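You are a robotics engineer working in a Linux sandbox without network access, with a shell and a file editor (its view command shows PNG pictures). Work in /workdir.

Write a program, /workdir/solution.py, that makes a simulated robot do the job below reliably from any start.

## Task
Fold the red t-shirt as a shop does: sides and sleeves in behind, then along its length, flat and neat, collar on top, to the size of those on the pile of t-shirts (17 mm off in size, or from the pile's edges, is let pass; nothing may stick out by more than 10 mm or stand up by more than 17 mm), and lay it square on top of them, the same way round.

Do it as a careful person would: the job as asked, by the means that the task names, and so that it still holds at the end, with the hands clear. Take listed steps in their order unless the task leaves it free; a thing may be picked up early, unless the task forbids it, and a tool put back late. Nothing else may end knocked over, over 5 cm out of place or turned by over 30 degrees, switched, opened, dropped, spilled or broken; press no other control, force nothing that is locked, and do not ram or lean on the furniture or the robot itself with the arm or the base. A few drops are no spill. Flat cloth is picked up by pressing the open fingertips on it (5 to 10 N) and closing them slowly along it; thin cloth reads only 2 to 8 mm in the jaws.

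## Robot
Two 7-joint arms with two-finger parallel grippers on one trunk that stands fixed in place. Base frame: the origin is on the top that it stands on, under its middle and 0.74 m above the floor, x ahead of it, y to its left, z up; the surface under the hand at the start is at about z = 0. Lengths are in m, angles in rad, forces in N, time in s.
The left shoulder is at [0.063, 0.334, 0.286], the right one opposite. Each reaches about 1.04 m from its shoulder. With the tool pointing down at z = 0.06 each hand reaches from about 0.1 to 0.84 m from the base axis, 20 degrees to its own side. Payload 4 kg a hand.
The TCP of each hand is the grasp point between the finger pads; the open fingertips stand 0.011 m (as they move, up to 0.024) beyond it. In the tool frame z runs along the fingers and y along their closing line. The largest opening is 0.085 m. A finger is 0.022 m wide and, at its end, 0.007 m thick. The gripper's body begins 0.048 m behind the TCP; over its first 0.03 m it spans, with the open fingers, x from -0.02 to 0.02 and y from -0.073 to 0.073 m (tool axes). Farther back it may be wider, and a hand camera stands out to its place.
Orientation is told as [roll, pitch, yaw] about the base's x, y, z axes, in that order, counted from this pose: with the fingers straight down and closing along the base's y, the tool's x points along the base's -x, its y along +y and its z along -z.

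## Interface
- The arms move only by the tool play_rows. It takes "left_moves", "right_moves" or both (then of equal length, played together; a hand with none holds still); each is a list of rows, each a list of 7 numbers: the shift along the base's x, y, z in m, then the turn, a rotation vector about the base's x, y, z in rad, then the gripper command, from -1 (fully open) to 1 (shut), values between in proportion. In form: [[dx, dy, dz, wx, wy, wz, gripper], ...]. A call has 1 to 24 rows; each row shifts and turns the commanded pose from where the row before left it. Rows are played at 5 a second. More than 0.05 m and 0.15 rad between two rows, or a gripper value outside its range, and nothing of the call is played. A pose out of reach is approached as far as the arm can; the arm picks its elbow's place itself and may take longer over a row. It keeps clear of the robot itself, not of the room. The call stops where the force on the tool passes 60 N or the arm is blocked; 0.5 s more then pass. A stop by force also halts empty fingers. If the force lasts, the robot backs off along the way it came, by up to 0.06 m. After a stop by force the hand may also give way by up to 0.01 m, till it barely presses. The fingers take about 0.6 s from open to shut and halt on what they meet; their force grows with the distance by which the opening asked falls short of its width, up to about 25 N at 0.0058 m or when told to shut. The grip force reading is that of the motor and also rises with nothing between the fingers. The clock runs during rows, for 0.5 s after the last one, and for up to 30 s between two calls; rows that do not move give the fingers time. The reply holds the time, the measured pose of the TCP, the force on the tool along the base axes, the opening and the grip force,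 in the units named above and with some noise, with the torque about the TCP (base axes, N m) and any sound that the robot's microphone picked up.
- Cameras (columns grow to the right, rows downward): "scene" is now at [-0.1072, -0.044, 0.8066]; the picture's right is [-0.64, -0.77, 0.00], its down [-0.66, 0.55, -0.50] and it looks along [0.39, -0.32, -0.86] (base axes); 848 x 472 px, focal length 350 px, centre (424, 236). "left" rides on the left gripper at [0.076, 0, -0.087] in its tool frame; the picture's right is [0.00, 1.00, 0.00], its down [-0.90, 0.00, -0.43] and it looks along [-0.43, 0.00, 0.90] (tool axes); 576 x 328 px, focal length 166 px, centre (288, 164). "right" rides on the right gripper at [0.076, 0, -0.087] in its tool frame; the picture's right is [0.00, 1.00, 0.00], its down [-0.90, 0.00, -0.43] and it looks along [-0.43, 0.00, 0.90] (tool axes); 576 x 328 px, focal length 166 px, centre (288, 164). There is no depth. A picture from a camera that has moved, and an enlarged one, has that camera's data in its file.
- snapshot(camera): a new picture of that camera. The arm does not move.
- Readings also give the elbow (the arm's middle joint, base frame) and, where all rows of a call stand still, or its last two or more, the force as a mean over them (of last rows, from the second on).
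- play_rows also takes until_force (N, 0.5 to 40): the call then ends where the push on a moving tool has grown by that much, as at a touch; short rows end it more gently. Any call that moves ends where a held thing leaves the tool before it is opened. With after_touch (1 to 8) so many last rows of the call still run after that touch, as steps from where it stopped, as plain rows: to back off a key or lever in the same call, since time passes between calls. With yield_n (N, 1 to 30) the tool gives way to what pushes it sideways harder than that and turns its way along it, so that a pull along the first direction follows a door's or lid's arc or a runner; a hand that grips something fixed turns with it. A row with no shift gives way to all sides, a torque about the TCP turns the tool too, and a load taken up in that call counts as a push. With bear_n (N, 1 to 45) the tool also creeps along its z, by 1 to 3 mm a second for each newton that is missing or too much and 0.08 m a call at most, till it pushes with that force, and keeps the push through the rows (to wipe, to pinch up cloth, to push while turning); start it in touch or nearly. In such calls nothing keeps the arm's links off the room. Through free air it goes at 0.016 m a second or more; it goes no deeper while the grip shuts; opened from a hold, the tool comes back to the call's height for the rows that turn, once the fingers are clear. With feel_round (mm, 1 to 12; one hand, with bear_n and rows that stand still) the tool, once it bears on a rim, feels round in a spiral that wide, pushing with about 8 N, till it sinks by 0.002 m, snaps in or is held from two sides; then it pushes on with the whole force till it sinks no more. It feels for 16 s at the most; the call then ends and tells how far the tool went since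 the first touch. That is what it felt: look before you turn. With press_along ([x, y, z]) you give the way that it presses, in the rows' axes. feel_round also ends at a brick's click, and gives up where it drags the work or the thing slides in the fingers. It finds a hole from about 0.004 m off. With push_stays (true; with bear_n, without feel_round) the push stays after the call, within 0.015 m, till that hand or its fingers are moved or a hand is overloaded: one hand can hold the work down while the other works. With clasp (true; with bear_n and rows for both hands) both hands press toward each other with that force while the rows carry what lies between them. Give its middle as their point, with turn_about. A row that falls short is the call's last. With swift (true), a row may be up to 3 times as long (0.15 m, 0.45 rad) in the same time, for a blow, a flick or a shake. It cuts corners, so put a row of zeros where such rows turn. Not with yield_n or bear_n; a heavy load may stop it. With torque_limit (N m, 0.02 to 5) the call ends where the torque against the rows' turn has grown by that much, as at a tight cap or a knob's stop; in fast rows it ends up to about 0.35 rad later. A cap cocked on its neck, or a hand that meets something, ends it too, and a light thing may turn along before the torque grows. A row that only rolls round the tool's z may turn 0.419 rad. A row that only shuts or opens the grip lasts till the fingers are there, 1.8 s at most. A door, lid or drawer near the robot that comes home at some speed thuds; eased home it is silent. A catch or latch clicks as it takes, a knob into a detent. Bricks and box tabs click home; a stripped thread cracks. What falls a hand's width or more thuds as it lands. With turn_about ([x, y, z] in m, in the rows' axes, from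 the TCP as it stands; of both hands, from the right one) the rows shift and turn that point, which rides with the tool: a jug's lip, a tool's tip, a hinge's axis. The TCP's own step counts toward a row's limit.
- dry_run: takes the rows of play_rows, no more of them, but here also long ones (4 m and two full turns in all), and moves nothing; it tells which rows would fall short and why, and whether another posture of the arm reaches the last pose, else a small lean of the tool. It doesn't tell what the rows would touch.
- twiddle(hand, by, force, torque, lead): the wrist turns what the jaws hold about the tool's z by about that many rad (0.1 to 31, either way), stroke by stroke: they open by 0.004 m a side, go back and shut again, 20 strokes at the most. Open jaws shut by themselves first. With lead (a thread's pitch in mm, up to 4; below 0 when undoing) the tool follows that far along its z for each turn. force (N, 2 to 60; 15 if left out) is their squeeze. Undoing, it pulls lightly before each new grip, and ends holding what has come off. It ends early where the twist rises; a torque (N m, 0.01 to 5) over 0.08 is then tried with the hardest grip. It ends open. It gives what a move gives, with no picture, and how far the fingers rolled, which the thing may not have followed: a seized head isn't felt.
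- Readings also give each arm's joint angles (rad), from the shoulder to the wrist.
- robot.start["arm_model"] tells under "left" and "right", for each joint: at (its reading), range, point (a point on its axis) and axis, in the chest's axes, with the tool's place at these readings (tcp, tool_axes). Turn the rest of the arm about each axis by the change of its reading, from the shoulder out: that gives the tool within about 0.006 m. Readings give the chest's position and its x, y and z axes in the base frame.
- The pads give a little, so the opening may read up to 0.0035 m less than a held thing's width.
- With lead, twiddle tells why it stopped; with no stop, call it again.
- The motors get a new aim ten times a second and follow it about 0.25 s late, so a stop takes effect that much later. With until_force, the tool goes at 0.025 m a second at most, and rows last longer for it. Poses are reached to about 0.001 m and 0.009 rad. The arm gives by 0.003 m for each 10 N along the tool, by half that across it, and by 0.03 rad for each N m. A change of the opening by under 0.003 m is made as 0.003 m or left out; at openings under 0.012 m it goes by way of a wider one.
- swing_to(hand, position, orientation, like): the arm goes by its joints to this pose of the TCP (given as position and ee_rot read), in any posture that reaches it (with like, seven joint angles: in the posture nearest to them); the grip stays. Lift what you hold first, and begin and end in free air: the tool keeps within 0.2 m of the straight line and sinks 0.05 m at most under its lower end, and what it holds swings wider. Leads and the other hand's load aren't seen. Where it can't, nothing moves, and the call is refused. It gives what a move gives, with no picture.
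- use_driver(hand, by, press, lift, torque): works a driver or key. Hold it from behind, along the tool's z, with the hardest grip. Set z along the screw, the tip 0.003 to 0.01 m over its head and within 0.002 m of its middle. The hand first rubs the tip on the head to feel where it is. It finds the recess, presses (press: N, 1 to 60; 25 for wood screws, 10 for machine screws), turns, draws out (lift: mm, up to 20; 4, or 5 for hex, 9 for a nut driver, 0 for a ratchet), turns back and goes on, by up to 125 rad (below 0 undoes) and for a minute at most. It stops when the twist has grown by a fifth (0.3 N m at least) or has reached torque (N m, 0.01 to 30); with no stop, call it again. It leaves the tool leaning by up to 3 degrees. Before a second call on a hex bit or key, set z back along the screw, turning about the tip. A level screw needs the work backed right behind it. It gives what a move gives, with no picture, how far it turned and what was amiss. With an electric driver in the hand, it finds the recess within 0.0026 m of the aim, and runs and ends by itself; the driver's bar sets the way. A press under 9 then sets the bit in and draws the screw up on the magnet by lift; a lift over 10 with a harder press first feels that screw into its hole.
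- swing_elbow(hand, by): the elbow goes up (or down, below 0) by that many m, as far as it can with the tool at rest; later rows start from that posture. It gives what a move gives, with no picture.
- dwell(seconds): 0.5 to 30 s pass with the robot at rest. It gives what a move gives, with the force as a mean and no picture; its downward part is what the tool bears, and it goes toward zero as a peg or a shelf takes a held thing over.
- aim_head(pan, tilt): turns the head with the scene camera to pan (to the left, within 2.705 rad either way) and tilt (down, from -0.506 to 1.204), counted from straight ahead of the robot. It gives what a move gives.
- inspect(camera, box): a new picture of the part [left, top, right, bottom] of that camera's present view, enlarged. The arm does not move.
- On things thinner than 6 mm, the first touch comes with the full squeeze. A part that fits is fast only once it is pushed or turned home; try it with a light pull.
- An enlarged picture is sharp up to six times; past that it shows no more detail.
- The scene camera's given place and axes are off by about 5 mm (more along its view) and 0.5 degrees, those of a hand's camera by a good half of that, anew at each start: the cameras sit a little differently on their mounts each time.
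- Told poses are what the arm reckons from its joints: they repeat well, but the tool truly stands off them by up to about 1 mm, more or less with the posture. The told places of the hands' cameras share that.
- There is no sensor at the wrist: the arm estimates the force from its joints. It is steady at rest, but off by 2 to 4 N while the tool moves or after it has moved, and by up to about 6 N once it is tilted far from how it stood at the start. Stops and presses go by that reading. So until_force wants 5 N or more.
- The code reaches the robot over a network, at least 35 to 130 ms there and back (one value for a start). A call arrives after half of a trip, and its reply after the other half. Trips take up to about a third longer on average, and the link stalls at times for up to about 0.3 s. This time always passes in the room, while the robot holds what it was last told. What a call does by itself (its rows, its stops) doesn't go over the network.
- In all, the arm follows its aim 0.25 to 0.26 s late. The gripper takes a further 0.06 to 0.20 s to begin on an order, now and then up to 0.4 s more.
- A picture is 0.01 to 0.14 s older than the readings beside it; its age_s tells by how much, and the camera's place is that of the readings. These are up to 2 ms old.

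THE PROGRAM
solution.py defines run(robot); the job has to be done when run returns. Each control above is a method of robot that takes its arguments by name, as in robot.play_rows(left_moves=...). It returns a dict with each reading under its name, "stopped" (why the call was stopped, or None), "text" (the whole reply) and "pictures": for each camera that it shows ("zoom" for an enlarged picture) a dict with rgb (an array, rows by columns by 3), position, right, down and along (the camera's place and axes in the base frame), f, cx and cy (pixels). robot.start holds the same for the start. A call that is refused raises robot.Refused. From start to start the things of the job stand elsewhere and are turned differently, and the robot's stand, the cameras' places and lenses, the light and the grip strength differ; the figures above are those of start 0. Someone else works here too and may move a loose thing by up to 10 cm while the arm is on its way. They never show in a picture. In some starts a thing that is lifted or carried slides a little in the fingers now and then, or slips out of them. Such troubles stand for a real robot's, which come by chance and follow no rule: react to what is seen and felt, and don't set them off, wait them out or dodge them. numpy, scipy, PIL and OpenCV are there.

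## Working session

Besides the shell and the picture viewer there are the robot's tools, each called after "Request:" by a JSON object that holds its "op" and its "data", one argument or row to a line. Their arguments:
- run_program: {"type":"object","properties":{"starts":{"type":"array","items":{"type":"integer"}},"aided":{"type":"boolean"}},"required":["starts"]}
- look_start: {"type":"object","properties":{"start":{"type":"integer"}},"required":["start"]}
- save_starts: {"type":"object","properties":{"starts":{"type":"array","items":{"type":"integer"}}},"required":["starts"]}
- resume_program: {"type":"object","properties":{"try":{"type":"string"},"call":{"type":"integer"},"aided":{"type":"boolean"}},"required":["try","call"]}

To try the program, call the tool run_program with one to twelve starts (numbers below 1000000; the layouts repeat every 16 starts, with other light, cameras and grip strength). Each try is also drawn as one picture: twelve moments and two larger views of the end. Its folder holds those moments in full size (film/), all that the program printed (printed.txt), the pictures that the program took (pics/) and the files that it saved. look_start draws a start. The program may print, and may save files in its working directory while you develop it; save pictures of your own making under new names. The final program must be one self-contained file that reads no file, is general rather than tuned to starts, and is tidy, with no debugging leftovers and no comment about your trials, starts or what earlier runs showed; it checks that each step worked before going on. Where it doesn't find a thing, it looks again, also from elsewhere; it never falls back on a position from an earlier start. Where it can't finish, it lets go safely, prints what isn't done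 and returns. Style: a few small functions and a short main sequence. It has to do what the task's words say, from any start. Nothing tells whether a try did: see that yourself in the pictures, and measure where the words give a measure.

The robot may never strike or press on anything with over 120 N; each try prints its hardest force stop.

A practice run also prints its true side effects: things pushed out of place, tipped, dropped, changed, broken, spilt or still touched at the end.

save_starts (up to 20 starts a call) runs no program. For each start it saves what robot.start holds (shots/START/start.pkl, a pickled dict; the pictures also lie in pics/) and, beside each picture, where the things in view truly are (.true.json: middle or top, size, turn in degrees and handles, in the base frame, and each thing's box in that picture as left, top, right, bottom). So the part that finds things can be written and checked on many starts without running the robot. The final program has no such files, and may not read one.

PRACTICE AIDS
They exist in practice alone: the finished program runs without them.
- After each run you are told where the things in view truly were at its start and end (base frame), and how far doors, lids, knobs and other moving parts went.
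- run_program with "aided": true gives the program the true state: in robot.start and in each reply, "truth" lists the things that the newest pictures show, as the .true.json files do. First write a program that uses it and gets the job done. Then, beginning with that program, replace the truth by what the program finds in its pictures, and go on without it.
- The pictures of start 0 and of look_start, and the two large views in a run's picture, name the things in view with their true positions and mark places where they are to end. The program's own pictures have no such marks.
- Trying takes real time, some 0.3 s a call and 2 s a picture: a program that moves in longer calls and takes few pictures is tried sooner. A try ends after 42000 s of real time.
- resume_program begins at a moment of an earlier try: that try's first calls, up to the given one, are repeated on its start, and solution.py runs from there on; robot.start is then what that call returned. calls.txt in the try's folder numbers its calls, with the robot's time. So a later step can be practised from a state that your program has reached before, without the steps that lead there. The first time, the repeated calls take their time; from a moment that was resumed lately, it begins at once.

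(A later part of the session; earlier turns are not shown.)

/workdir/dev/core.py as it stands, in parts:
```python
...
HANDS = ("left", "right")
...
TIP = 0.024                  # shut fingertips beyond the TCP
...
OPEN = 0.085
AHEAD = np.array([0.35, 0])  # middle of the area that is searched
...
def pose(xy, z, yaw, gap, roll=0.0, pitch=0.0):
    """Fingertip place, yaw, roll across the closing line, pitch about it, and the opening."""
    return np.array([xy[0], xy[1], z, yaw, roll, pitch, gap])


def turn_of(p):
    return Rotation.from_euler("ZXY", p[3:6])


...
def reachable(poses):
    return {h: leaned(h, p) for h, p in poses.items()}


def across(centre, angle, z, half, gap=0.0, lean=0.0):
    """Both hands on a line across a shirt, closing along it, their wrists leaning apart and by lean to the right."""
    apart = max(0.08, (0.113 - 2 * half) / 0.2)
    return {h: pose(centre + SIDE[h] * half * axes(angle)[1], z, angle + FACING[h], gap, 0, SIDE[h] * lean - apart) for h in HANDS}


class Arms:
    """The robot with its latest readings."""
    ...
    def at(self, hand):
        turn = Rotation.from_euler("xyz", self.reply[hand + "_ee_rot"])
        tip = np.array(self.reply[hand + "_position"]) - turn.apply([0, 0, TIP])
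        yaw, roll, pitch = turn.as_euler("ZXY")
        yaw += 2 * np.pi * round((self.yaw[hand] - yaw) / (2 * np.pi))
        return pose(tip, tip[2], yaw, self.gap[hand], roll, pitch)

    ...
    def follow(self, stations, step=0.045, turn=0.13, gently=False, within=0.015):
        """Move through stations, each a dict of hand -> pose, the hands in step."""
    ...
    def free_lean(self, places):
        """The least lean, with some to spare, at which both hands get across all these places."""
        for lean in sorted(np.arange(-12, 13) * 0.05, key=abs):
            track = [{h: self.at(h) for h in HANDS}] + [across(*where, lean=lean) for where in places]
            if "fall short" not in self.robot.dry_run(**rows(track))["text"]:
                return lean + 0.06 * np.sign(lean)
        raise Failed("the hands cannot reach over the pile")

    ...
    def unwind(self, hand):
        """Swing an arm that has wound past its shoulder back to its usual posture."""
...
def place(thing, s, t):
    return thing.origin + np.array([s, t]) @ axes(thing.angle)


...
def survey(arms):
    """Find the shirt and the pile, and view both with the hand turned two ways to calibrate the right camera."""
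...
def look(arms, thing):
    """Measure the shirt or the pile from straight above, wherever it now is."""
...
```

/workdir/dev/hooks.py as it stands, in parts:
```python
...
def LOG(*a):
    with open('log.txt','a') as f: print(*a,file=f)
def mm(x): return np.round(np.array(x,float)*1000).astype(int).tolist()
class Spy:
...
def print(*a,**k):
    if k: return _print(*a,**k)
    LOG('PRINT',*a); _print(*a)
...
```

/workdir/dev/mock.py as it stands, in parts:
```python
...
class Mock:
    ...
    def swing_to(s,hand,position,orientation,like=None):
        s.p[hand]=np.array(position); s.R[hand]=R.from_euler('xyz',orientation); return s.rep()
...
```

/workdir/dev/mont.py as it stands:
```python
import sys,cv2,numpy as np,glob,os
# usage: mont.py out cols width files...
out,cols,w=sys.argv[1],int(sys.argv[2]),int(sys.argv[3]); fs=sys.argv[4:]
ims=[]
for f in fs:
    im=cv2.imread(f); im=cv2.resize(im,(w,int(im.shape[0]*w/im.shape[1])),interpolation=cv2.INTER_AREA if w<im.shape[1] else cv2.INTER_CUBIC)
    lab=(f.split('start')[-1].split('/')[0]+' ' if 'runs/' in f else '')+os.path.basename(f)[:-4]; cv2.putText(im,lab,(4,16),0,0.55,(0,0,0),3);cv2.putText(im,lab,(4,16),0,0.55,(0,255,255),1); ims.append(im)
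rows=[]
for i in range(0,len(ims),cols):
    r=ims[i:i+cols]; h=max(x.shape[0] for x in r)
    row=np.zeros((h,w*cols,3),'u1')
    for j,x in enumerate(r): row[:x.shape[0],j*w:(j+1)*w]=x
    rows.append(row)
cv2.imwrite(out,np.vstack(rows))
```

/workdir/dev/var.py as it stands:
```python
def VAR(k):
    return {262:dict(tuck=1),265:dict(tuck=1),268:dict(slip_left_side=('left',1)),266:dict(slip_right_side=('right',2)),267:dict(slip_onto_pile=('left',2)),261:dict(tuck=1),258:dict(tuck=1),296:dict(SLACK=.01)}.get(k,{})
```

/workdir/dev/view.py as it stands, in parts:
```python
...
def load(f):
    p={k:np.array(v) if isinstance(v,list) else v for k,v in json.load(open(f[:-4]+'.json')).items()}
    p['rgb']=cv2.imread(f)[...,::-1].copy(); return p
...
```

View /tmp/m.png

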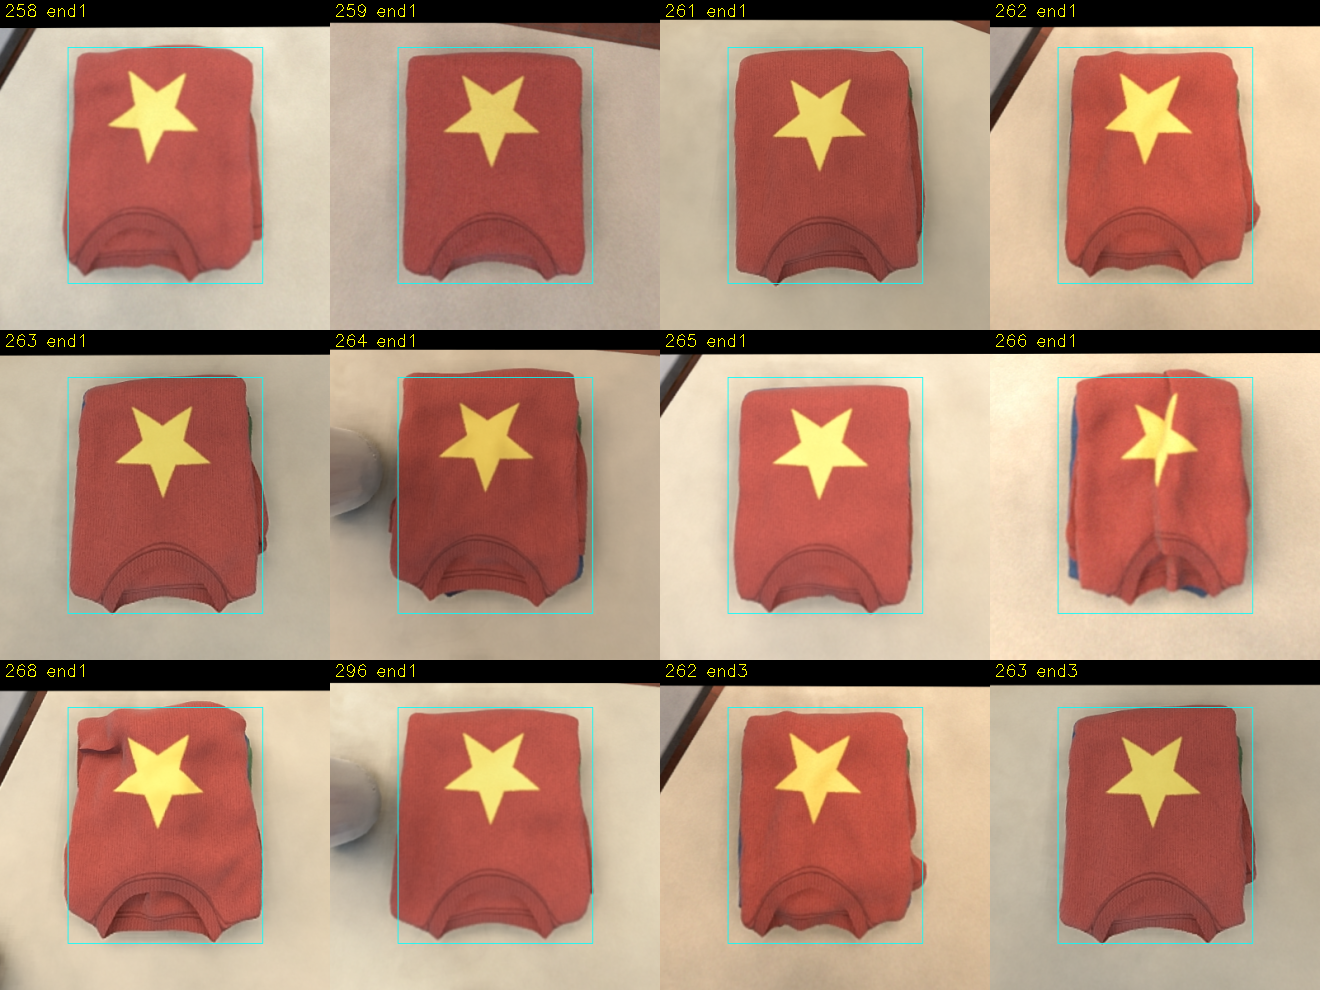

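```bash
cd /workdir && ls runs/023_start262/pics | tr '\n' ' '; grep -n -B1 -A3 "dwell" runs/023_start262/log.txt | cut -c1-150; sed -n 40,62p runs/023_start262/calls.txt | cut -c1-140
```

```text
000_left.json 000_left.png 000_right.json 000_right.png 000_scene.json 000_scene.png 001_scene.json 001_scene.png 002_scene.json 002_scene.png 006_right.json 006_right.png 008_right.json 008_right.png 011_right.json 011_right.png 013_right.json 013_right.png 016_right.json 016_right.png 018_right.json 018_right.png 021_right.json 021_right.png 023_left.json 023_left.png 024_right.json 024_right.png 033_right.json 033_right.png 036_right.json 036_right.png 038_right.json 038_right.png 041_left.json 041_left.png 042_right.json 042_right.png 050_right.json 050_right.png 053_right.json 053_right.png 058_left.json 058_left.png 059_right.json 059_right.png 066_left.json 066_left.png 067_right.json 067_right.png 080_right.json 080_right.png 082_right.json 082_right.png 085_right.json 085_right.png 086_zoom.json 086_zoom.png 104_right.json 104_right.png 106_right.json 106_right.png 108_right.json 108_right.png 109_zoom.json 109_zoom.png 127_right.json 127_right.png 130_right.json 130_right.png 132_right.json 132_right.png 133_zoom.json 133_zoom.png 135_scene.json 135_scene.png 136_zoom.json 136_zoom.png 132-ASTRAY blueness 0
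133:#53 [ 2364s t=113.0] dwell fold_onto_pile<fold_onto_pile  
134-     l [256, 179, 254] [-1.03, 0.0, -0.18] F [-1.1, 0.2, -0.2] gap 0.0085 33.5 q [1.3, -0.3, 0.6, 2.2, 0.1, 1.1, -2.9]
135-     r [296, 113, 253] [2.11, -0.0, -0.18] F [0.4, -0.2, 0.9] gap 0.008 10.7 q [1.3, 0.4, 0.4, 1.4, -0.4, 1.3, -1.8]
136-#54 [ 2608s t=117.2] play_rows carry<carry  
40 86.7 s play_rows
41 86.8 s snapshot
42 90.9 s play_rows
43 91.0 s dry_run
44 92.5 s play_rows
45 92.6 s snapshot
46 92.7 s snapshot
47 94.3 s play_rows
48 103.3 s play_rows
49 106.7 s play_rows
50 110.7 s play_rows
51 110.8 s snapshot
52 110.9 s snapshot
53 113.0 s dwell
54 117.2 s play_rows
55 119.0 s play_rows
56 119.1 s dry_run
57 120.4 s play_rows
58 125.8 s play_rows
59 130.9 s play_rows
60 133.0 s play_rows
61 138.1 s play_rows
62 138.2 s snapshot
```

```bash
cd /workdir && cat runs/023_start262/pics/066_left.json | cut -c1-600; python dev/mont.py /tmp/m.png 4 400 $(for k in 258 262 263 259; do ls runs/023_start$k/pics/*left.png | tail -1; f=$(ls runs/023_start$k/pics/*left.png | tail -1); n=$(basename $f | cut -c1-3); printf "runs/023_start$k/pics/%03d_right.png\n" $((10#$n+1)); done)
```

```text
{"position": [0.2073, 0.2601, 0.3499], "right": [0.858, 0.5138, 0.0032], "down": [0.4167, -0.6995, 0.5807], "along": [0.3006, -0.4968, -0.8141], "f": 165.5, "cx": 288.0, "cy": 164.0, "age_s": 0.098}
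```

View /tmp/m.png

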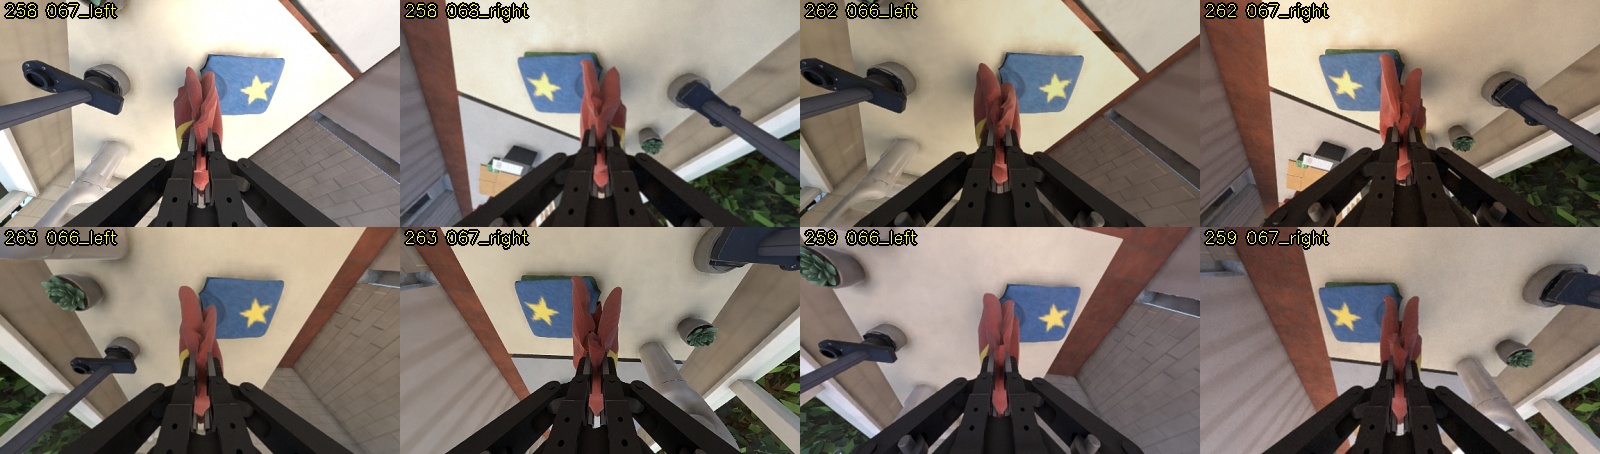

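```bash
cd /workdir && for k in 280 264 296; do echo == $k; awk '/^SHIRT/{n++} n>=4' runs/023_start$k/log.txt | grep -E -A1 "play_rows" | grep -E "^(#|     l)" | paste - - | sed 's/ F \[[^]]*\]//; s/, /,/g; s/\[ *[0-9]*s t=/[/; s/gap [0-9. ]*//; s/play_rows//' | cut -c1-140 | head -14; done; python - <<'E'
import pickle
s=pickle.load(open('/workdir/shots/8/start.pkl','rb')); m=s['arm_model']['left']
print(type(m), [ (j['range']) for j in (m['joints'] if 'joints' in m else [])], list(m.keys()) if isinstance(m,dict) else '')
E
```

```text
== 280
#42 [87.2]  stand_by<fold_onto_pile  	     l [224,71,250] [-1.07,0.0,-0.07] q [1.0,-0.0,0.0,2.0,0.0,1.1,-3.1]
#68 [91.3]  let_go<put_back  	     l [224,71,309] [-1.07,0.01,-0.08] q [0.7,-0.1,-0.3,1.8,-0.0,1.3,-3.0]
== 264
#42 [84.8]  stand_by<fold_onto_pile  	     l [225,64,251] [-1.07,-0.01,-0.07] q [1.2,-0.0,0.2,2.0,-0.0,1.1,-3.1]
#62 [87.6]  pinch<fold_onto_pile  	     l [243,-11,99] [-0.88,0.0,0.32] q [1.4,0.7,0.6,1.7,-0.4,1.2,-2.9]
#65 [89.3]  pinch<fold_onto_pile  	     l [243,-12,9] [-0.87,-0.0,0.32] q [1.4,0.9,0.6,1.7,-0.5,1.1,-2.8]
#66 [97.8]  pinch<fold_onto_pile  	     l [244,-14,7] [-0.87,-0.0,0.31] q [1.4,0.9,0.6,1.7,-0.5,1.1,-2.8]
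#67 [101.5]  carry<carry  	     l [247,-16,255] [-0.88,0.0,0.27] q [1.5,0.5,0.7,1.4,-0.3,1.6,-3.0]
#68 [104.8]  carry<carry  	     l [76,144,258] [-0.69,-0.0,0.37] q [2.6,0.4,1.9,2.0,-0.4,1.6,-3.0]
#72 [110.9]  carry<carry  	     l [191,293,57] [-0.69,0.0,0.43] q [1.3,0.8,1.2,2.4,-0.6,0.9,-2.0]
#73 [113.3]  let_go<fold_onto_pile  	     l [198,301,116] [-0.69,0.0,0.42] q [1.4,0.6,1.4,2.4,-0.4,1.0,-2.1]
#95 [115.8]  touch_up<pat_flat  	     l [183,317,98] [-0.69,0.0,0.47] q [1.4,0.7,1.4,2.4,-0.4,1.0,-2.1]
#96 [121.2]  touch_up<pat_flat  	     l [165,241,53] [-0.69,0.0,0.49] q [1.5,0.8,1.2,2.4,-0.6,1.0,-2.2]
#97 [126.1]  touch_up<pat_flat  	     l [104,221,102] [-0.69,0.0,0.48] q [1.8,0.7,1.4,2.4,-0.5,1.2,-2.5]
#98 [129.2]  stand_by<touch_up  	     l [257,76,251] [-0.69,0.0,-0.08] q [2.3,0.5,1.9,2.0,-0.5,1.3,-2.7]
#99 [134.3]  picture_from_above<look_at_packet  	     l [500,481,250] [3.14,0.0,-0.0] q [2.1,-0.6,1.9,1.5,0.6,1.4,-0.2]
#102 [145.4]  picture_from_above<look_at_packet  	     l [500,453,250] [3.14,0.0,-0.0] q [-1.0,0.7,-1.2,1.5,0.6,1.5,-0.3]
== 296
#42 [89.4]  stand_by<fold_onto_pile  	     l [194,43,249] [-0.86,-0.0,-0.08] q [2.3,0.8,2.1,2.0,-0.7,1.5,-2.4]
#62 [93.1]  pinch<fold_onto_pile  	     l [241,-12,100] [-0.86,0.0,0.32] q [1.7,1.0,1.3,1.7,-0.8,1.5,-2.5]
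#65 [95.5]  pinch<fold_onto_pile  	     l [240,-12,8] [-0.86,0.0,0.32] q [1.7,1.1,1.2,1.7,-0.9,1.4,-2.5]
#66 [99.3]  pinch<fold_onto_pile  	     l [241,-14,7] [-0.85,0.0,0.31] q [1.7,1.1,1.2,1.7,-0.9,1.4,-2.5]
#67 [103.0]  carry<carry  	     l [246,-18,252] [-0.86,0.0,0.23] q [1.8,0.7,1.4,1.5,-0.6,1.7,-2.7]
#68 [106.2]  carry<carry  	     l [82,144,256] [-0.69,-0.0,0.32] q [2.5,0.6,2.0,2.1,-0.4,1.7,-2.7]
#72 [112.5]  carry<carry  	     l [191,292,59] [-0.68,0.0,0.43] q [1.3,0.8,1.3,2.4,-0.6,0.9,-2.0]
#73 [114.5]  let_go<fold_onto_pile  	     l [197,300,118] [-0.68,0.0,0.42] q [1.5,0.6,1.5,2.4,-0.4,1.1,-2.1]
#95 [117.7]  touch_up<pat_flat  	     l [183,318,102] [-0.68,-0.01,0.48] q [1.4,0.7,1.4,2.4,-0.4,1.0,-2.0]
#96 [123.1]  touch_up<pat_flat  	     l [166,241,54] [-0.69,0.0,0.48] q [1.5,0.8,1.2,2.4,-0.7,1.1,-2.2]
#97 [128.1]  touch_up<pat_flat  	     l [105,221,104] [-0.69,0.0,0.48] q [1.9,0.7,1.4,2.4,-0.5,1.2,-2.4]
#98 [131.3]  stand_by<touch_up  	     l [257,76,250] [-0.69,-0.0,-0.08] q [2.3,0.5,1.9,2.0,-0.5,1.3,-2.6]
#99 [136.5]  picture_from_above<look_at_packet  	     l [500,480,250] [-3.14,0.0,-0.0] q [2.1,-0.7,1.9,1.5,0.6,1.5,-0.2]
#102 [146.9]  picture_from_above<look_at_packet  	     l [500,454,249] [3.14,0.01,0.0] q [-1.0,0.7,-1.2,1.5,0.6,1.4,-0.3]
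<class 'dict'> [] ['at', 'range', 'point', 'axis', 'slides', 'tcp', 'tool_axes']
```

```bash
cd /workdir && cat dev/core.py > solution.py && cat >> solution.py <<'E'

def run(robot):
    import os
    k=int(os.getcwd().split('start')[-1].split('_')[0])//16
    arms=Arms(robot); out=open('log.txt','w'); rng=np.random.default_rng(1)
    q=lambda: np.round(arms.reply['left_joint angles'],1).tolist()
    for trial in range(7):
        pile=SimpleNamespace(origin=np.array([.179,.203]),angle=np.radians(50.8),z=.038,length=.22,width=.18)
        centre,angle=np.array([.275,-.045])+rng.normal(0,.006,2),np.radians(40.6+rng.normal(0,1))
        for y in (.48,.304):
            arms.follow([reachable({'left':pose((.5,y),.25,np.pi,OPEN),'right':pose((.28,-.025),.41,angle+np.pi,OPEN)})],within=1)
            for h in HANDS: arms.unwind(h)
        q0=q(); goal=reachable(across(centre,angle,.25,.12,OPEN)); n=0
        def off(): return abs(arms.at('left')[3]-goal['left'][3])>.02
        if k==0:
            for n in range(4):
                arms.follow([goal],within=1)
                if not off(): break
        if k==1:
            arms.follow([goal],turn=.06,within=1)
        if k==2:
            arms.follow([reachable(across(AHEAD+[.05,.0],angle,.25,.12,OPEN))],within=1)
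            print('   via',q(),file=out)
            arms.follow([goal],within=1,step=.025)
        if k==3:
            arms.follow([goal],within=1)
            if off():
                p=goal['left']; like=list(arms.reply['left_joint angles']); like[6]*=.7
                arms.reply=robot.swing_to(hand='left',position=[float(x) for x in p[:3]+turn_of(p).apply([0,0,TIP])],orientation=[float(x) for x in turn_of(p).as_euler('xyz')],like=[float(x) for x in like]); n=1
        gap=.07; half,slack=.05,.043
        hang,top=pile.length-gap/2+.005,pile.z+.002; end=pile.length/2-.55*gap+.004; start=end-hang+.005
        st=[(centre,angle,z,w) for z,w in ((.008,half),(.04,half),(.13,slack),(top+hang+.03,slack))]+[(place(pile,s,0),pile.angle,top+z,w) for s,z,w in (
            (start, hang + 0.03, slack), (start, hang, slack), (start + 0.035, hang - 0.025, slack),
            (end - 0.1, 0.115, slack), (end - 0.025, 0.04, half), (end, 0.02, half))]
        try: lean=round(arms.free_lean(st),2)
        except Failed: lean=None
        print(k,trial,q0,'->',q(),'n',n,'off',off(),'lean',lean,file=out,flush=True)
E
```

```text
(no output)
```

Request:
{"op": "run_program", "data": {
  "starts": [8,24,40,56],
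  "aided": true
}}

```text
start 8: the program ran to its end; ended at 148 s after 155 calls; force stops 0; side effects: none; picture: runs/024_start8/film.png
truly, at the start (base frame, m): red t-shirt middle [0.355, -0.166, 0.002], its own corners (two of the hem, then the upper outer ends) [[0.64, -0.148, 0.002], [0.429, 0.11, 0.002], [0.107, -0.043, 0.003], [0.426, -0.433, 0.003]], the middle of its top edge [0.198, -0.294, 0.002], 100% lying open; white wash basket middle [0.495, -0.679, 0.033], turned 135.0 degrees; folded blue t-shirt middle [0.179, 0.203, 0.031], turned 140.0 degrees; folded green t-shirt middle [0.176, 0.189, 0.01], turned 138.0 degrees
truly, at the end (base frame, m): red t-shirt middle [0.355, -0.166, 0.002], its own corners (two of the hem, then the upper outer ends) [[0.64, -0.148, 0.002], [0.429, 0.11, 0.002], [0.107, -0.043, 0.003], [0.426, -0.433, 0.003]], the middle of its top edge [0.198, -0.294, 0.002], 100% lying open; folded blue t-shirt middle [0.179, 0.203, 0.031], turned 140.0 degrees; folded green t-shirt middle [0.176, 0.189, 0.01], turned 138.0 degrees

start 24: the program ran to its end; ended at 68 s after 205 calls; force stops 0; side effects: none; picture: runs/024_start24/film.png
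truly, at the start (base frame, m): red t-shirt middle [0.355, -0.166, 0.002], its own corners (two of the hem, then the upper outer ends) [[0.64, -0.148, 0.002], [0.429, 0.11, 0.002], [0.107, -0.043, 0.003], [0.426, -0.433, 0.003]], the middle of its top edge [0.198, -0.294, 0.002], 100% lying open
truly, at the end (base frame, m): red t-shirt middle [0.355, -0.166, 0.002], its own corners (two of the hem, then the upper outer ends) [[0.64, -0.148, 0.002], [0.429, 0.11, 0.002], [0.107, -0.043, 0.003], [0.426, -0.433, 0.003]], the middle of its top edge [0.198, -0.294, 0.002], 100% lying open; folded blue t-shirt middle [0.179, 0.203, 0.031], turned 140.0 degrees; folded green t-shirt middle [0.176, 0.189, 0.01], turned 138.0 degrees

start 40: the program ran to its end; ended at 166 s after 168 calls; force stops 0; side effects: none; picture: runs/024_start40/film.png
truly, at the start (base frame, m): red t-shirt middle [0.355, -0.166, 0.002], its own corners (two of the hem, then the upper outer ends) [[0.64, -0.148, 0.002], [0.429, 0.11, 0.002], [0.107, -0.043, 0.003], [0.426, -0.433, 0.003]], the middle of its top edge [0.198, -0.294, 0.002], 100% lying open; white wash basket middle [0.495, -0.679, 0.033], turned 135.0 degrees; folded blue t-shirt middle [0.179, 0.203, 0.031], turned 140.0 degrees; folded green t-shirt middle [0.176, 0.189, 0.01], turned 138.0 degrees
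truly, at the end (base frame, m): red t-shirt middle [0.355, -0.166, 0.002], its own corners (two of the hem, then the upper outer ends) [[0.64, -0.148, 0.002], [0.429, 0.11, 0.002], [0.107, -0.043, 0.003], [0.426, -0.433, 0.003]], the middle of its top edge [0.198, -0.294, 0.002], 100% lying open; folded blue t-shirt middle [0.179, 0.203, 0.031], turned 140.0 degrees; folded green t-shirt middle [0.176, 0.189, 0.01], turned 138.0 degrees

start 56: the program ran to its end; ended at 141 s after 155 calls; force stops 0; side effects: none; picture: runs/024_start56/film.png
truly, at the start (base frame, m): red t-shirt middle [0.355, -0.166, 0.002], its own corners (two of the hem, then the upper outer ends) [[0.64, -0.148, 0.002], [0.429, 0.11, 0.002], [0.107, -0.043, 0.003], [0.426, -0.433, 0.003]], the middle of its top edge [0.198, -0.294, 0.002], 100% lying open; white wash basket middle [0.495, -0.679, 0.033], turned 135.0 degrees; folded blue t-shirt middle [0.179, 0.203, 0.031], turned 140.0 degrees; folded green t-shirt middle [0.176, 0.189, 0.01], turned 138.0 degrees
truly, at the end (base frame, m): red t-shirt middle [0.355, -0.166, 0.002], its own corners (two of the hem, then the upper outer ends) [[0.64, -0.148, 0.002], [0.429, 0.11, 0.002], [0.107, -0.043, 0.003], [0.426, -0.433, 0.003]], the middle of its top edge [0.198, -0.294, 0.002], 100% lying open; folded blue t-shirt middle [0.179, 0.203, 0.031], turned 140.0 degrees; folded green t-shirt middle [0.176, 0.189, 0.01], turned 138.0 degrees
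```

```bash
cd /workdir && cat runs/024_start{8,24,40,56}/log.txt | sed 's/, /,/g'
```

```text
0 0 [0.3,0.3,0.3,1.5,-0.1,1.3,0.0] -> [2.4,0.7,2.0,2.0,-0.7,1.4,-2.5] n 0 off False lean 0.51
0 1 [-0.5,0.5,-0.9,1.5,0.4,1.3,-0.4] -> [-0.6,-0.2,-1.4,2.0,-0.3,1.1,-3.1] n 0 off False lean 0.46
0 2 [-0.1,0.4,-0.3,1.5,0.1,1.3,-0.1] -> [-0.6,-0.3,-1.4,2.0,-0.3,1.2,-2.9] n 0 off False lean 0.46
0 3 [-0.2,0.4,-0.4,1.5,0.1,1.3,-0.2] -> [2.4,0.7,2.0,2.0,-0.7,1.4,-2.5] n 0 off False lean 0.51
0 4 [-0.5,0.5,-0.9,1.5,0.4,1.3,-0.4] -> [2.4,0.7,2.0,2.0,-0.7,1.5,-2.5] n 0 off False lean 0.51
0 5 [-0.5,0.5,-0.9,1.5,0.4,1.3,-0.4] -> [2.4,0.7,2.0,2.0,-0.6,1.4,-2.5] n 0 off False lean 0.51
0 6 [-0.5,0.5,-0.9,1.5,0.4,1.3,-0.4] -> [2.4,0.7,2.0,2.0,-0.6,1.4,-2.5] n 0 off False lean 0.51
1 0 [0.2,0.4,0.0,1.4,-0.0,1.4,1.5] -> [2.4,0.6,2.0,2.0,-0.6,1.4,-2.5] n 0 off False lean None
1 1 [2.4,0.5,2.0,2.0,-0.5,1.3,-2.2] -> [2.4,0.5,2.0,2.0,-0.5,1.3,-2.3] n 0 off True lean None
1 2 [2.4,0.4,2.0,2.0,-0.4,1.2,-2.0] -> [2.4,0.4,2.0,2.1,-0.4,1.3,-2.1] n 0 off True lean None
1 3 [-1.0,-0.2,-1.4,2.0,-0.3,1.2,-1.9] -> [-1.0,-0.3,-1.3,2.0,-0.3,1.2,-1.9] n 0 off True lean None
1 4 [-1.2,-0.2,-1.6,2.0,-0.2,1.2,-1.7] -> [-0.8,-0.6,-1.2,2.0,-0.6,1.4,-2.5] n 0 off False lean None
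1 5 [-0.8,-0.5,-1.3,2.0,-0.5,1.3,-2.3] -> [-0.8,-0.5,-1.2,2.0,-0.5,1.3,-2.3] n 0 off True lean None
1 6 [-0.9,-0.3,-1.3,2.0,-0.4,1.2,-2.1] -> [-0.9,-0.4,-1.3,2.0,-0.4,1.2,-2.1] n 0 off True lean None
   via [1.1,0.1,0.4,1.9,-0.0,1.1,-3.0]
2 0 [0.3,0.3,0.3,1.6,-0.1,1.3,0.0] -> [2.6,0.3,1.9,2.0,-0.3,1.2,-2.9] n 0 off False lean 0.51
   via [0.4,0.1,-0.4,1.9,0.0,1.1,-3.1]
2 1 [-0.4,0.4,-0.7,1.5,0.3,1.3,-0.3] -> [2.7,0.4,1.9,2.0,-0.4,1.2,-2.9] n 0 off False lean 0.51
   via [0.4,0.1,-0.4,1.9,0.0,1.1,-3.1]
2 2 [-0.4,0.4,-0.7,1.5,0.3,1.3,-0.3] -> [2.7,0.3,1.9,2.0,-0.4,1.2,-2.9] n 0 off False lean 0.51
   via [0.4,0.1,-0.4,1.9,0.0,1.1,-3.1]
2 3 [-0.4,0.4,-0.7,1.5,0.3,1.3,-0.3] -> [2.6,0.3,1.9,2.0,-0.3,1.2,-3.0] n 0 off False lean 0.51
   via [0.3,0.1,-0.5,1.9,0.1,1.1,-3.1]
2 4 [-0.4,0.4,-0.7,1.5,0.3,1.3,-0.3] -> [2.5,0.6,2.0,2.0,-0.6,1.3,-2.6] n 0 off False lean 0.51
   via [0.3,0.1,-0.5,1.9,0.1,1.1,-3.1]
2 5 [-0.4,0.4,-0.8,1.5,0.3,1.3,-0.3] -> [2.6,0.3,1.8,2.0,-0.3,1.1,-3.0] n 0 off False lean 0.51
   via [0.4,0.1,-0.4,1.9,0.0,1.1,-3.1]
2 6 [-0.4,0.4,-0.7,1.5,0.3,1.3,-0.3] -> [2.7,0.3,1.9,2.0,-0.3,1.2,-2.9] n 0 off False lean 0.51
3 0 [0.3,0.3,0.3,1.6,-0.1,1.3,0.1] -> [-0.7,-0.2,-1.5,2.0,-0.2,1.1,-3.1] n 0 off False lean 0.46
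3 1 [-0.2,0.4,-0.3,1.5,0.1,1.3,-0.2] -> [2.4,0.7,2.1,2.0,-0.7,1.5,-2.4] n 0 off False lean 0.51
3 2 [-0.5,0.5,-0.9,1.5,0.4,1.3,-0.4] -> [2.4,0.7,2.1,2.0,-0.7,1.5,-2.4] n 0 off False lean 0.51
3 3 [-0.5,0.5,-0.9,1.5,0.4,1.3,-0.4] -> [2.4,0.6,2.0,2.0,-0.6,1.4,-2.5] n 0 off False lean 0.51
3 4 [-0.5,0.5,-0.9,1.5,0.4,1.3,-0.4] -> [-0.6,-0.2,-1.5,2.0,-0.2,1.1,-3.1] n 0 off False lean 0.46
3 5 [-0.2,0.4,-0.3,1.5,0.1,1.3,-0.2] -> [2.3,0.7,2.1,2.0,-0.7,1.5,-2.4] n 0 off False lean 0.51
3 6 [-0.6,0.5,-1.0,1.5,0.5,1.3,-0.5] -> [2.4,0.7,2.1,2.0,-0.7,1.5,-2.4] n 0 off False lean 0.51
```

```bash
cd /workdir && python dev/mont.py /tmp/m.png 3 500 runs/024_start24/film/{00,02,05}*.png; python - <<'E'
import pickle,glob,numpy as np
for f in sorted(glob.glob('/workdir/shots/*/start.pkl'),key=lambda f:int(f.split('/')[-2]))[::3]:
    s=pickle.load(open(f,'rb')); print(f.split('/')[-2],np.round(s['left_position'],2),np.round(s['right_position'],2),np.round(s['left_ee_rot'],1),np.round(s['left_joint angles'],1)[[0,2,6]],np.round(s['right_joint angles'],1)[[0,2,6]])
E
```

```text
0 [ 0.54 -0.04  0.31] [ 0.46 -0.54  0.28] [0. 0. 0.] [ 0.6 -0.2  2.4] [-0.1  0.6 -2.4]
3 [ 0.54 -0.08  0.29] [ 0.4  -0.46  0.32] [0. 0. 0.] [0.7 0.1 2.5] [ 0.3  0.8 -2.6]
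6 [ 0.45 -0.08  0.29] [ 0.42 -0.52  0.31] [0. 0. 0.] [0.9 0.2 2.4] [-0.   0.6 -2.5]
9 [ 0.37 -0.05  0.24] [ 0.52 -0.57  0.24] [0. 0. 0.] [ 0.8 -0.1  2.2] [-0.1  0.6 -2.4]
12 [ 0.37 -0.06  0.25] [ 0.44 -0.58  0.25] [0. 0. 0.] [ 0.7 -0.3  2.1] [-0.3  0.5 -2.4]
15 [ 0.38 -0.01  0.24] [ 0.44 -0.61  0.26] [0. 0. 0.] [ 0.8 -0.   2.3] [-0.4  0.4 -2.4]
118 [ 0.54 -0.06  0.31] [ 0.42 -0.53  0.28] [0. 0. 0.] [0.7 0.1 2.5] [ 0.   0.7 -2.4]
121 [ 0.54 -0.07  0.31] [ 0.46 -0.59  0.27] [0. 0. 0.] [0.7 0.1 2.5] [-0.3  0.4 -2.4]
124 [ 0.37 -0.04  0.27] [ 0.48 -0.58  0.24] [0. 0. 0.] [ 0.8 -0.1  2.2] [-0.2  0.5 -2.4]
127 [ 0.54 -0.05  0.3 ] [ 0.41 -0.57  0.3 ] [ 0. -0. -0.] [ 0.6 -0.1  2.5] [-0.2  0.5 -2.4]
130 [ 0.54 -0.07  0.32] [ 0.44 -0.64  0.24] [ 0.  0. -0.] [ 0.6 -0.3  2.4] [-0.6  0.2 -2.4]
133 [ 0.37 -0.05  0.24] [ 0.43 -0.46  0.33] [0. 0. 0.] [ 0.7 -0.3  2.1] [ 0.4  0.9 -2.6]
136 [0.54 0.06 0.32] [ 0.42 -0.43  0.27] [0. 0. 0.] [ 0.4 -0.3  2.5] [ 0.5  1.  -2.6]
139 [ 0.54 -0.02  0.3 ] [ 0.45 -0.51  0.33] [0. 0. 0.] [ 0.6 -0.2  2.5] [ 0.   0.7 -2.5]
142 [ 0.38 -0.    0.25] [ 0.43 -0.62  0.25] [ 0.  0. -0.] [ 0.8 -0.1  2.3] [-0.5  0.2 -2.4]
145 [ 0.54 -0.03  0.29] [ 0.45 -0.6   0.27] [0. 0. 0.] [ 0.6 -0.2  2.4] [-0.4  0.4 -2.4]
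148 [ 0.37 -0.04  0.24] [ 0.5  -0.56  0.23] [ 0.  0. -0.] [ 0.7 -0.3  2.2] [-0.1  0.6 -2.4]
151 [ 0.37 -0.03  0.24] [ 0.45 -0.51  0.24] [0. 0. 0.] [ 0.8 -0.1  2.2] [-0.   0.6 -2.5]
184 [ 0.54 -0.    0.32] [ 0.43 -0.45  0.24] [0. 0. 0.] [ 0.5 -0.3  2.4] [ 0.5  1.1 -2.4]
```

View /tmp/m.png

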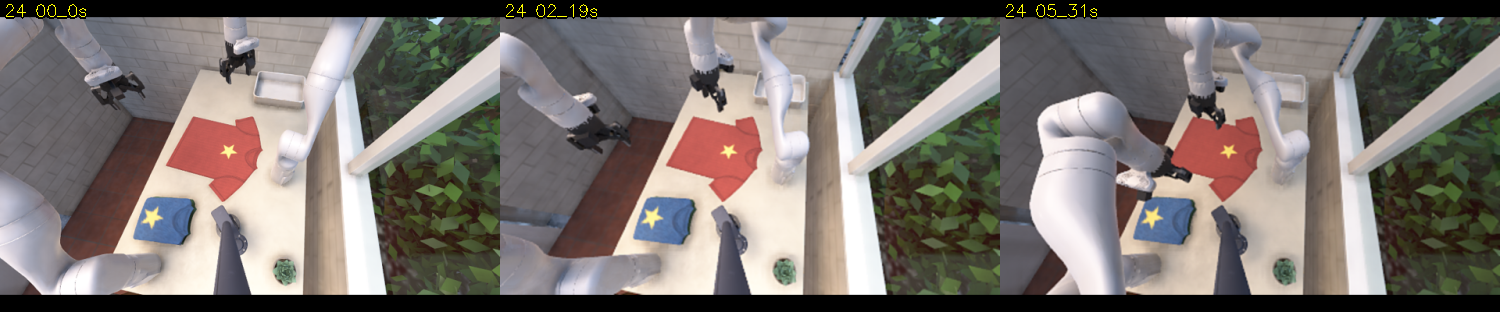

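```bash
cd /workdir && cat dev/core.py dev/var.py dev/hooks.py > solution.py && cat >> solution.py <<'E'
def run(robot):
    spy=SPY[0]=Spy(robot); arms=Arms(spy)
    LOG('START',[(mm(robot.start[h+'_position']),np.round(robot.start[h+'_joint angles'],2).tolist()) for h in HANDS])
    if os.getcwd().endswith('start24'):
        arms.follow([reachable({'left':pose((.5,.48),.25,np.pi,OPEN),'right':pose((.28,-.025),.41,.71+np.pi,OPEN)})],within=1); return
    try:
        shirt,pile=survey(arms); pile,shirt=look(arms,pile),look(arms,shirt)
    except Exception: LOG(traceback.format_exc())
E
```

```text
(no output)
```

Request:
{"op": "run_program", "data": {
  "starts": [24,72,88],
  "aided": true
}}

```text
start 24: the program ran to its end; ended at 4 s after 2 calls; force stops 0; side effects: none; picture: runs/025_start24/film.png
truly, at the start (base frame, m): red t-shirt middle [0.355, -0.166, 0.002], its own corners (two of the hem, then the upper outer ends) [[0.64, -0.148, 0.002], [0.429, 0.11, 0.002], [0.107, -0.043, 0.003], [0.426, -0.433, 0.003]], the middle of its top edge [0.198, -0.294, 0.002], 100% lying open
truly, at the end (base frame, m): red t-shirt middle [0.355, -0.166, 0.002], its own corners (two of the hem, then the upper outer ends) [[0.64, -0.148, 0.002], [0.429, 0.11, 0.002], [0.107, -0.043, 0.003], [0.426, -0.433, 0.003]], the middle of its top edge [0.198, -0.294, 0.002], 100% lying open; folded blue t-shirt middle [0.179, 0.203, 0.031], turned 140.0 degrees

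start 72: the program ran to its end; ended at 17 s after 29 calls; force stops 0; side effects: none; picture: runs/025_start72/film.png
truly, at the start (base frame, m): red t-shirt middle [0.355, -0.166, 0.002], its own corners (two of the hem, then the upper outer ends) [[0.64, -0.149, 0.002], [0.429, 0.109, 0.002], [0.107, -0.043, 0.003], [0.426, -0.433, 0.003]], the middle of its top edge [0.198, -0.294, 0.002], 100% lying open
truly, at the end (base frame, m): red t-shirt middle [0.355, -0.166, 0.002], its own corners (two of the hem, then the upper outer ends) [[0.64, -0.149, 0.002], [0.429, 0.109, 0.002], [0.107, -0.043, 0.003], [0.426, -0.433, 0.003]], the middle of its top edge [0.198, -0.294, 0.002], 100% lying open; folded blue t-shirt middle [0.179, 0.203, 0.031], turned 140.0 degrees; folded green t-shirt middle [0.176, 0.189, 0.01], turned 138.0 degrees

start 88: the program ran to its end; ended at 27 s after 17 calls; force stops 0; side effects: none; picture: runs/025_start88/film.png
truly, at the start (base frame, m): red t-shirt middle [0.355, -0.166, 0.002], its own corners (two of the hem, then the upper outer ends) [[0.64, -0.148, 0.002], [0.429, 0.11, 0.002], [0.107, -0.043, 0.003], [0.426, -0.433, 0.003]], the middle of its top edge [0.198, -0.294, 0.002], 100% lying open; folded blue t-shirt middle [0.179, 0.203, 0.031], turned 140.0 degrees; folded green t-shirt middle [0.176, 0.189, 0.01], turned 138.0 degrees; white wash basket middle [0.495, -0.679, 0.033], turned 135.0 degrees
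truly, at the end (base frame, m): red t-shirt middle [0.355, -0.166, 0.002], its own corners (two of the hem, then the upper outer ends) [[0.64, -0.148, 0.002], [0.429, 0.11, 0.002], [0.107, -0.043, 0.003], [0.426, -0.433, 0.003]], the middle of its top edge [0.198, -0.294, 0.002], 100% lying open; folded blue t-shirt middle [0.179, 0.203, 0.031], turned 140.0 degrees; folded green t-shirt middle [0.176, 0.189, 0.01], turned 138.0 degrees
```

```bash
cd /workdir && cat runs/025_start24/log.txt | sed 's/, /,/g' | cut -c1-220; grep -hE "START|!|MOUNT" runs/025_start{72,88}/log.txt | sed 's/, /,/g' | cut -c1-200
```

```text
START [([540,60,319],[0.37,0.62,-0.31,0.98,0.18,1.56,2.52]),([419,-346,325],[-1.03,0.61,-1.65,1.64,0.61,1.56,2.5])]
#1 [    4s t=3.0] play_rows _run_code  
     l [524,228,278] [1.26,-0.0,0.0] F [1.9,0.9,-0.6] gap 0.0852 0.0 q [0.2,0.4,-0.0,1.4,0.0,1.4,1.7]
     r [365,-221,341] [1.47,-0.0,-0.01] F [1.6,-1.3,0.1] gap 0.0852 0.2 q [-0.5,1.0,-2.2,1.6,0.9,2.1,3.1]
     ! right hand out of reach,approached as far as the arm can: row 12 (row 12: joint 6,7 at its end (1 is at the shoulder); short by 0.005 m and 0.07 rad)
#2 [    5s t=3.8] play_rows _run_code  
     l [523,243,276] [1.36,-0.0,-0.0] F [0.3,0.8,-1.6] gap 0.0852 0.2 q [0.2,0.4,-0.0,1.4,0.0,1.4,1.6]
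     r [363,-220,341] [1.48,-0.0,-0.01] F [1.5,-1.7,0.2] gap 0.0852 0.0 q [-0.5,1.0,-2.2,1.6,0.9,2.0,3.1]
     ! right hand out of reach,approached as far as the arm can: row 1 (row 1: joint 6,7 at its end (1 is at the shoulder); short by 0.01 m and 0.122 rad)
START [([542,40,315],[0.39,0.66,-0.35,0.93,0.21,1.58,2.48]),([416,-350,327],[1.99,-0.61,1.4,1.7,0.6,1.56,2.51])]
     ! right hand out of reach,approached as far as the arm can: row 15 (row 15: joint 6,7 at its end (1 is at the shoulder); short by 0.007 m and 0.07 rad)
     ! right hand out of reach,approached as far as the arm can: row 1 (row 1: joint 6,7 at its end (1 is at the shoulder); short by 0.008 m and 0.087 rad)
     ! right hand out of reach,approached as far as the arm can: row 1 (row 1: joint 6,7 at its end (1 is at the shoulder); short by 0.005 m and 0.122 rad)
     ! right hand out of reach,approached as far as the arm can: row 1 (row 1: joint 6,7 at its end (1 is at the shoulder); short by 0.009 m and 0.07 rad)
     ! right hand out of reach,approached as far as the arm can: row 4 (row 4: joint 1,7 at its end (1 is at the shoulder); short by 0.005 m and 0.017 rad)
     ! right hand out of reach,approached as far as the arm can: row 1 (row 1: joint 1,7 at its end (1 is at the shoulder); short by 0.007 m and 0.122 rad)
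     ! right hand out of reach,approached as far as the arm can: row 1 (row 1: joint 1,7 at its end (1 is at the shoulder); short by 0.017 m and 0.122 rad)
     ! right hand out of reach,approached as far as the arm can: row 1 (row 1: joint 1,7 at its end (1 is at the shoulder); short by 0.016 m and 0.122 rad)
     ! right hand out of reach,approached as far as the arm can: row 1 (row 1: joint 1,7 at its end (1 is at the shoulder); short by 0.02 m and 0.087 rad)
     ! right hand out of reach,approached as far as the arm can: row 1 (row 1: joint 1,7 at its end (1 is at the shoulder); short by 0.007 m and 0.122 rad)
     ! right hand out of reach,approached as far as the arm can: row 1 (row 1: joint 1,7 at its end (1 is at the shoulder); short by 0.018 m and 0.122 rad)
     ! right hand out of reach,approached as far as the arm can: row 1 (row 1: joint 1,7 at its end (1 is at the shoulder); short by 0.038 m and 0.07 rad)
MOUNT [[([0,0],923),([0,0],924),([0,0],919),([0,0],920)],[([0,0],786),([0,1],789),([1,0],791),([0,0],785)]] ([-0.0,0.0,0.0,-0.0,-0.0,0.0],np.float64(72.6))
     ! right hand out of reach,approached as far as the arm can: row 1 (row 1: joint 1,7 at its end (1 is at the shoulder); short by 0.016 m and 0.122 rad)
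     ! right hand out of reach,approached as far as the arm can: row 1 (row 1: joint 1,7 at its end (1 is at the shoulder); short by 0.008 m and 0.122 rad)
START [([456,64,243],[0.35,0.48,-0.37,1.48,0.18,1.22,2.4]),([460,-353,260],[0.75,0.41,1.14,1.73,-0.39,1.25,-2.66])]
MOUNT [[([0,0],892),([0,4],896),([-2,11],885)],[([0,0],767),([-1,7],769),([-2,11],768),([-2,6],773)]] ([-0.5,2.0,-1.4,-3.5,0.8,2.4],np.float64(36.8))
```

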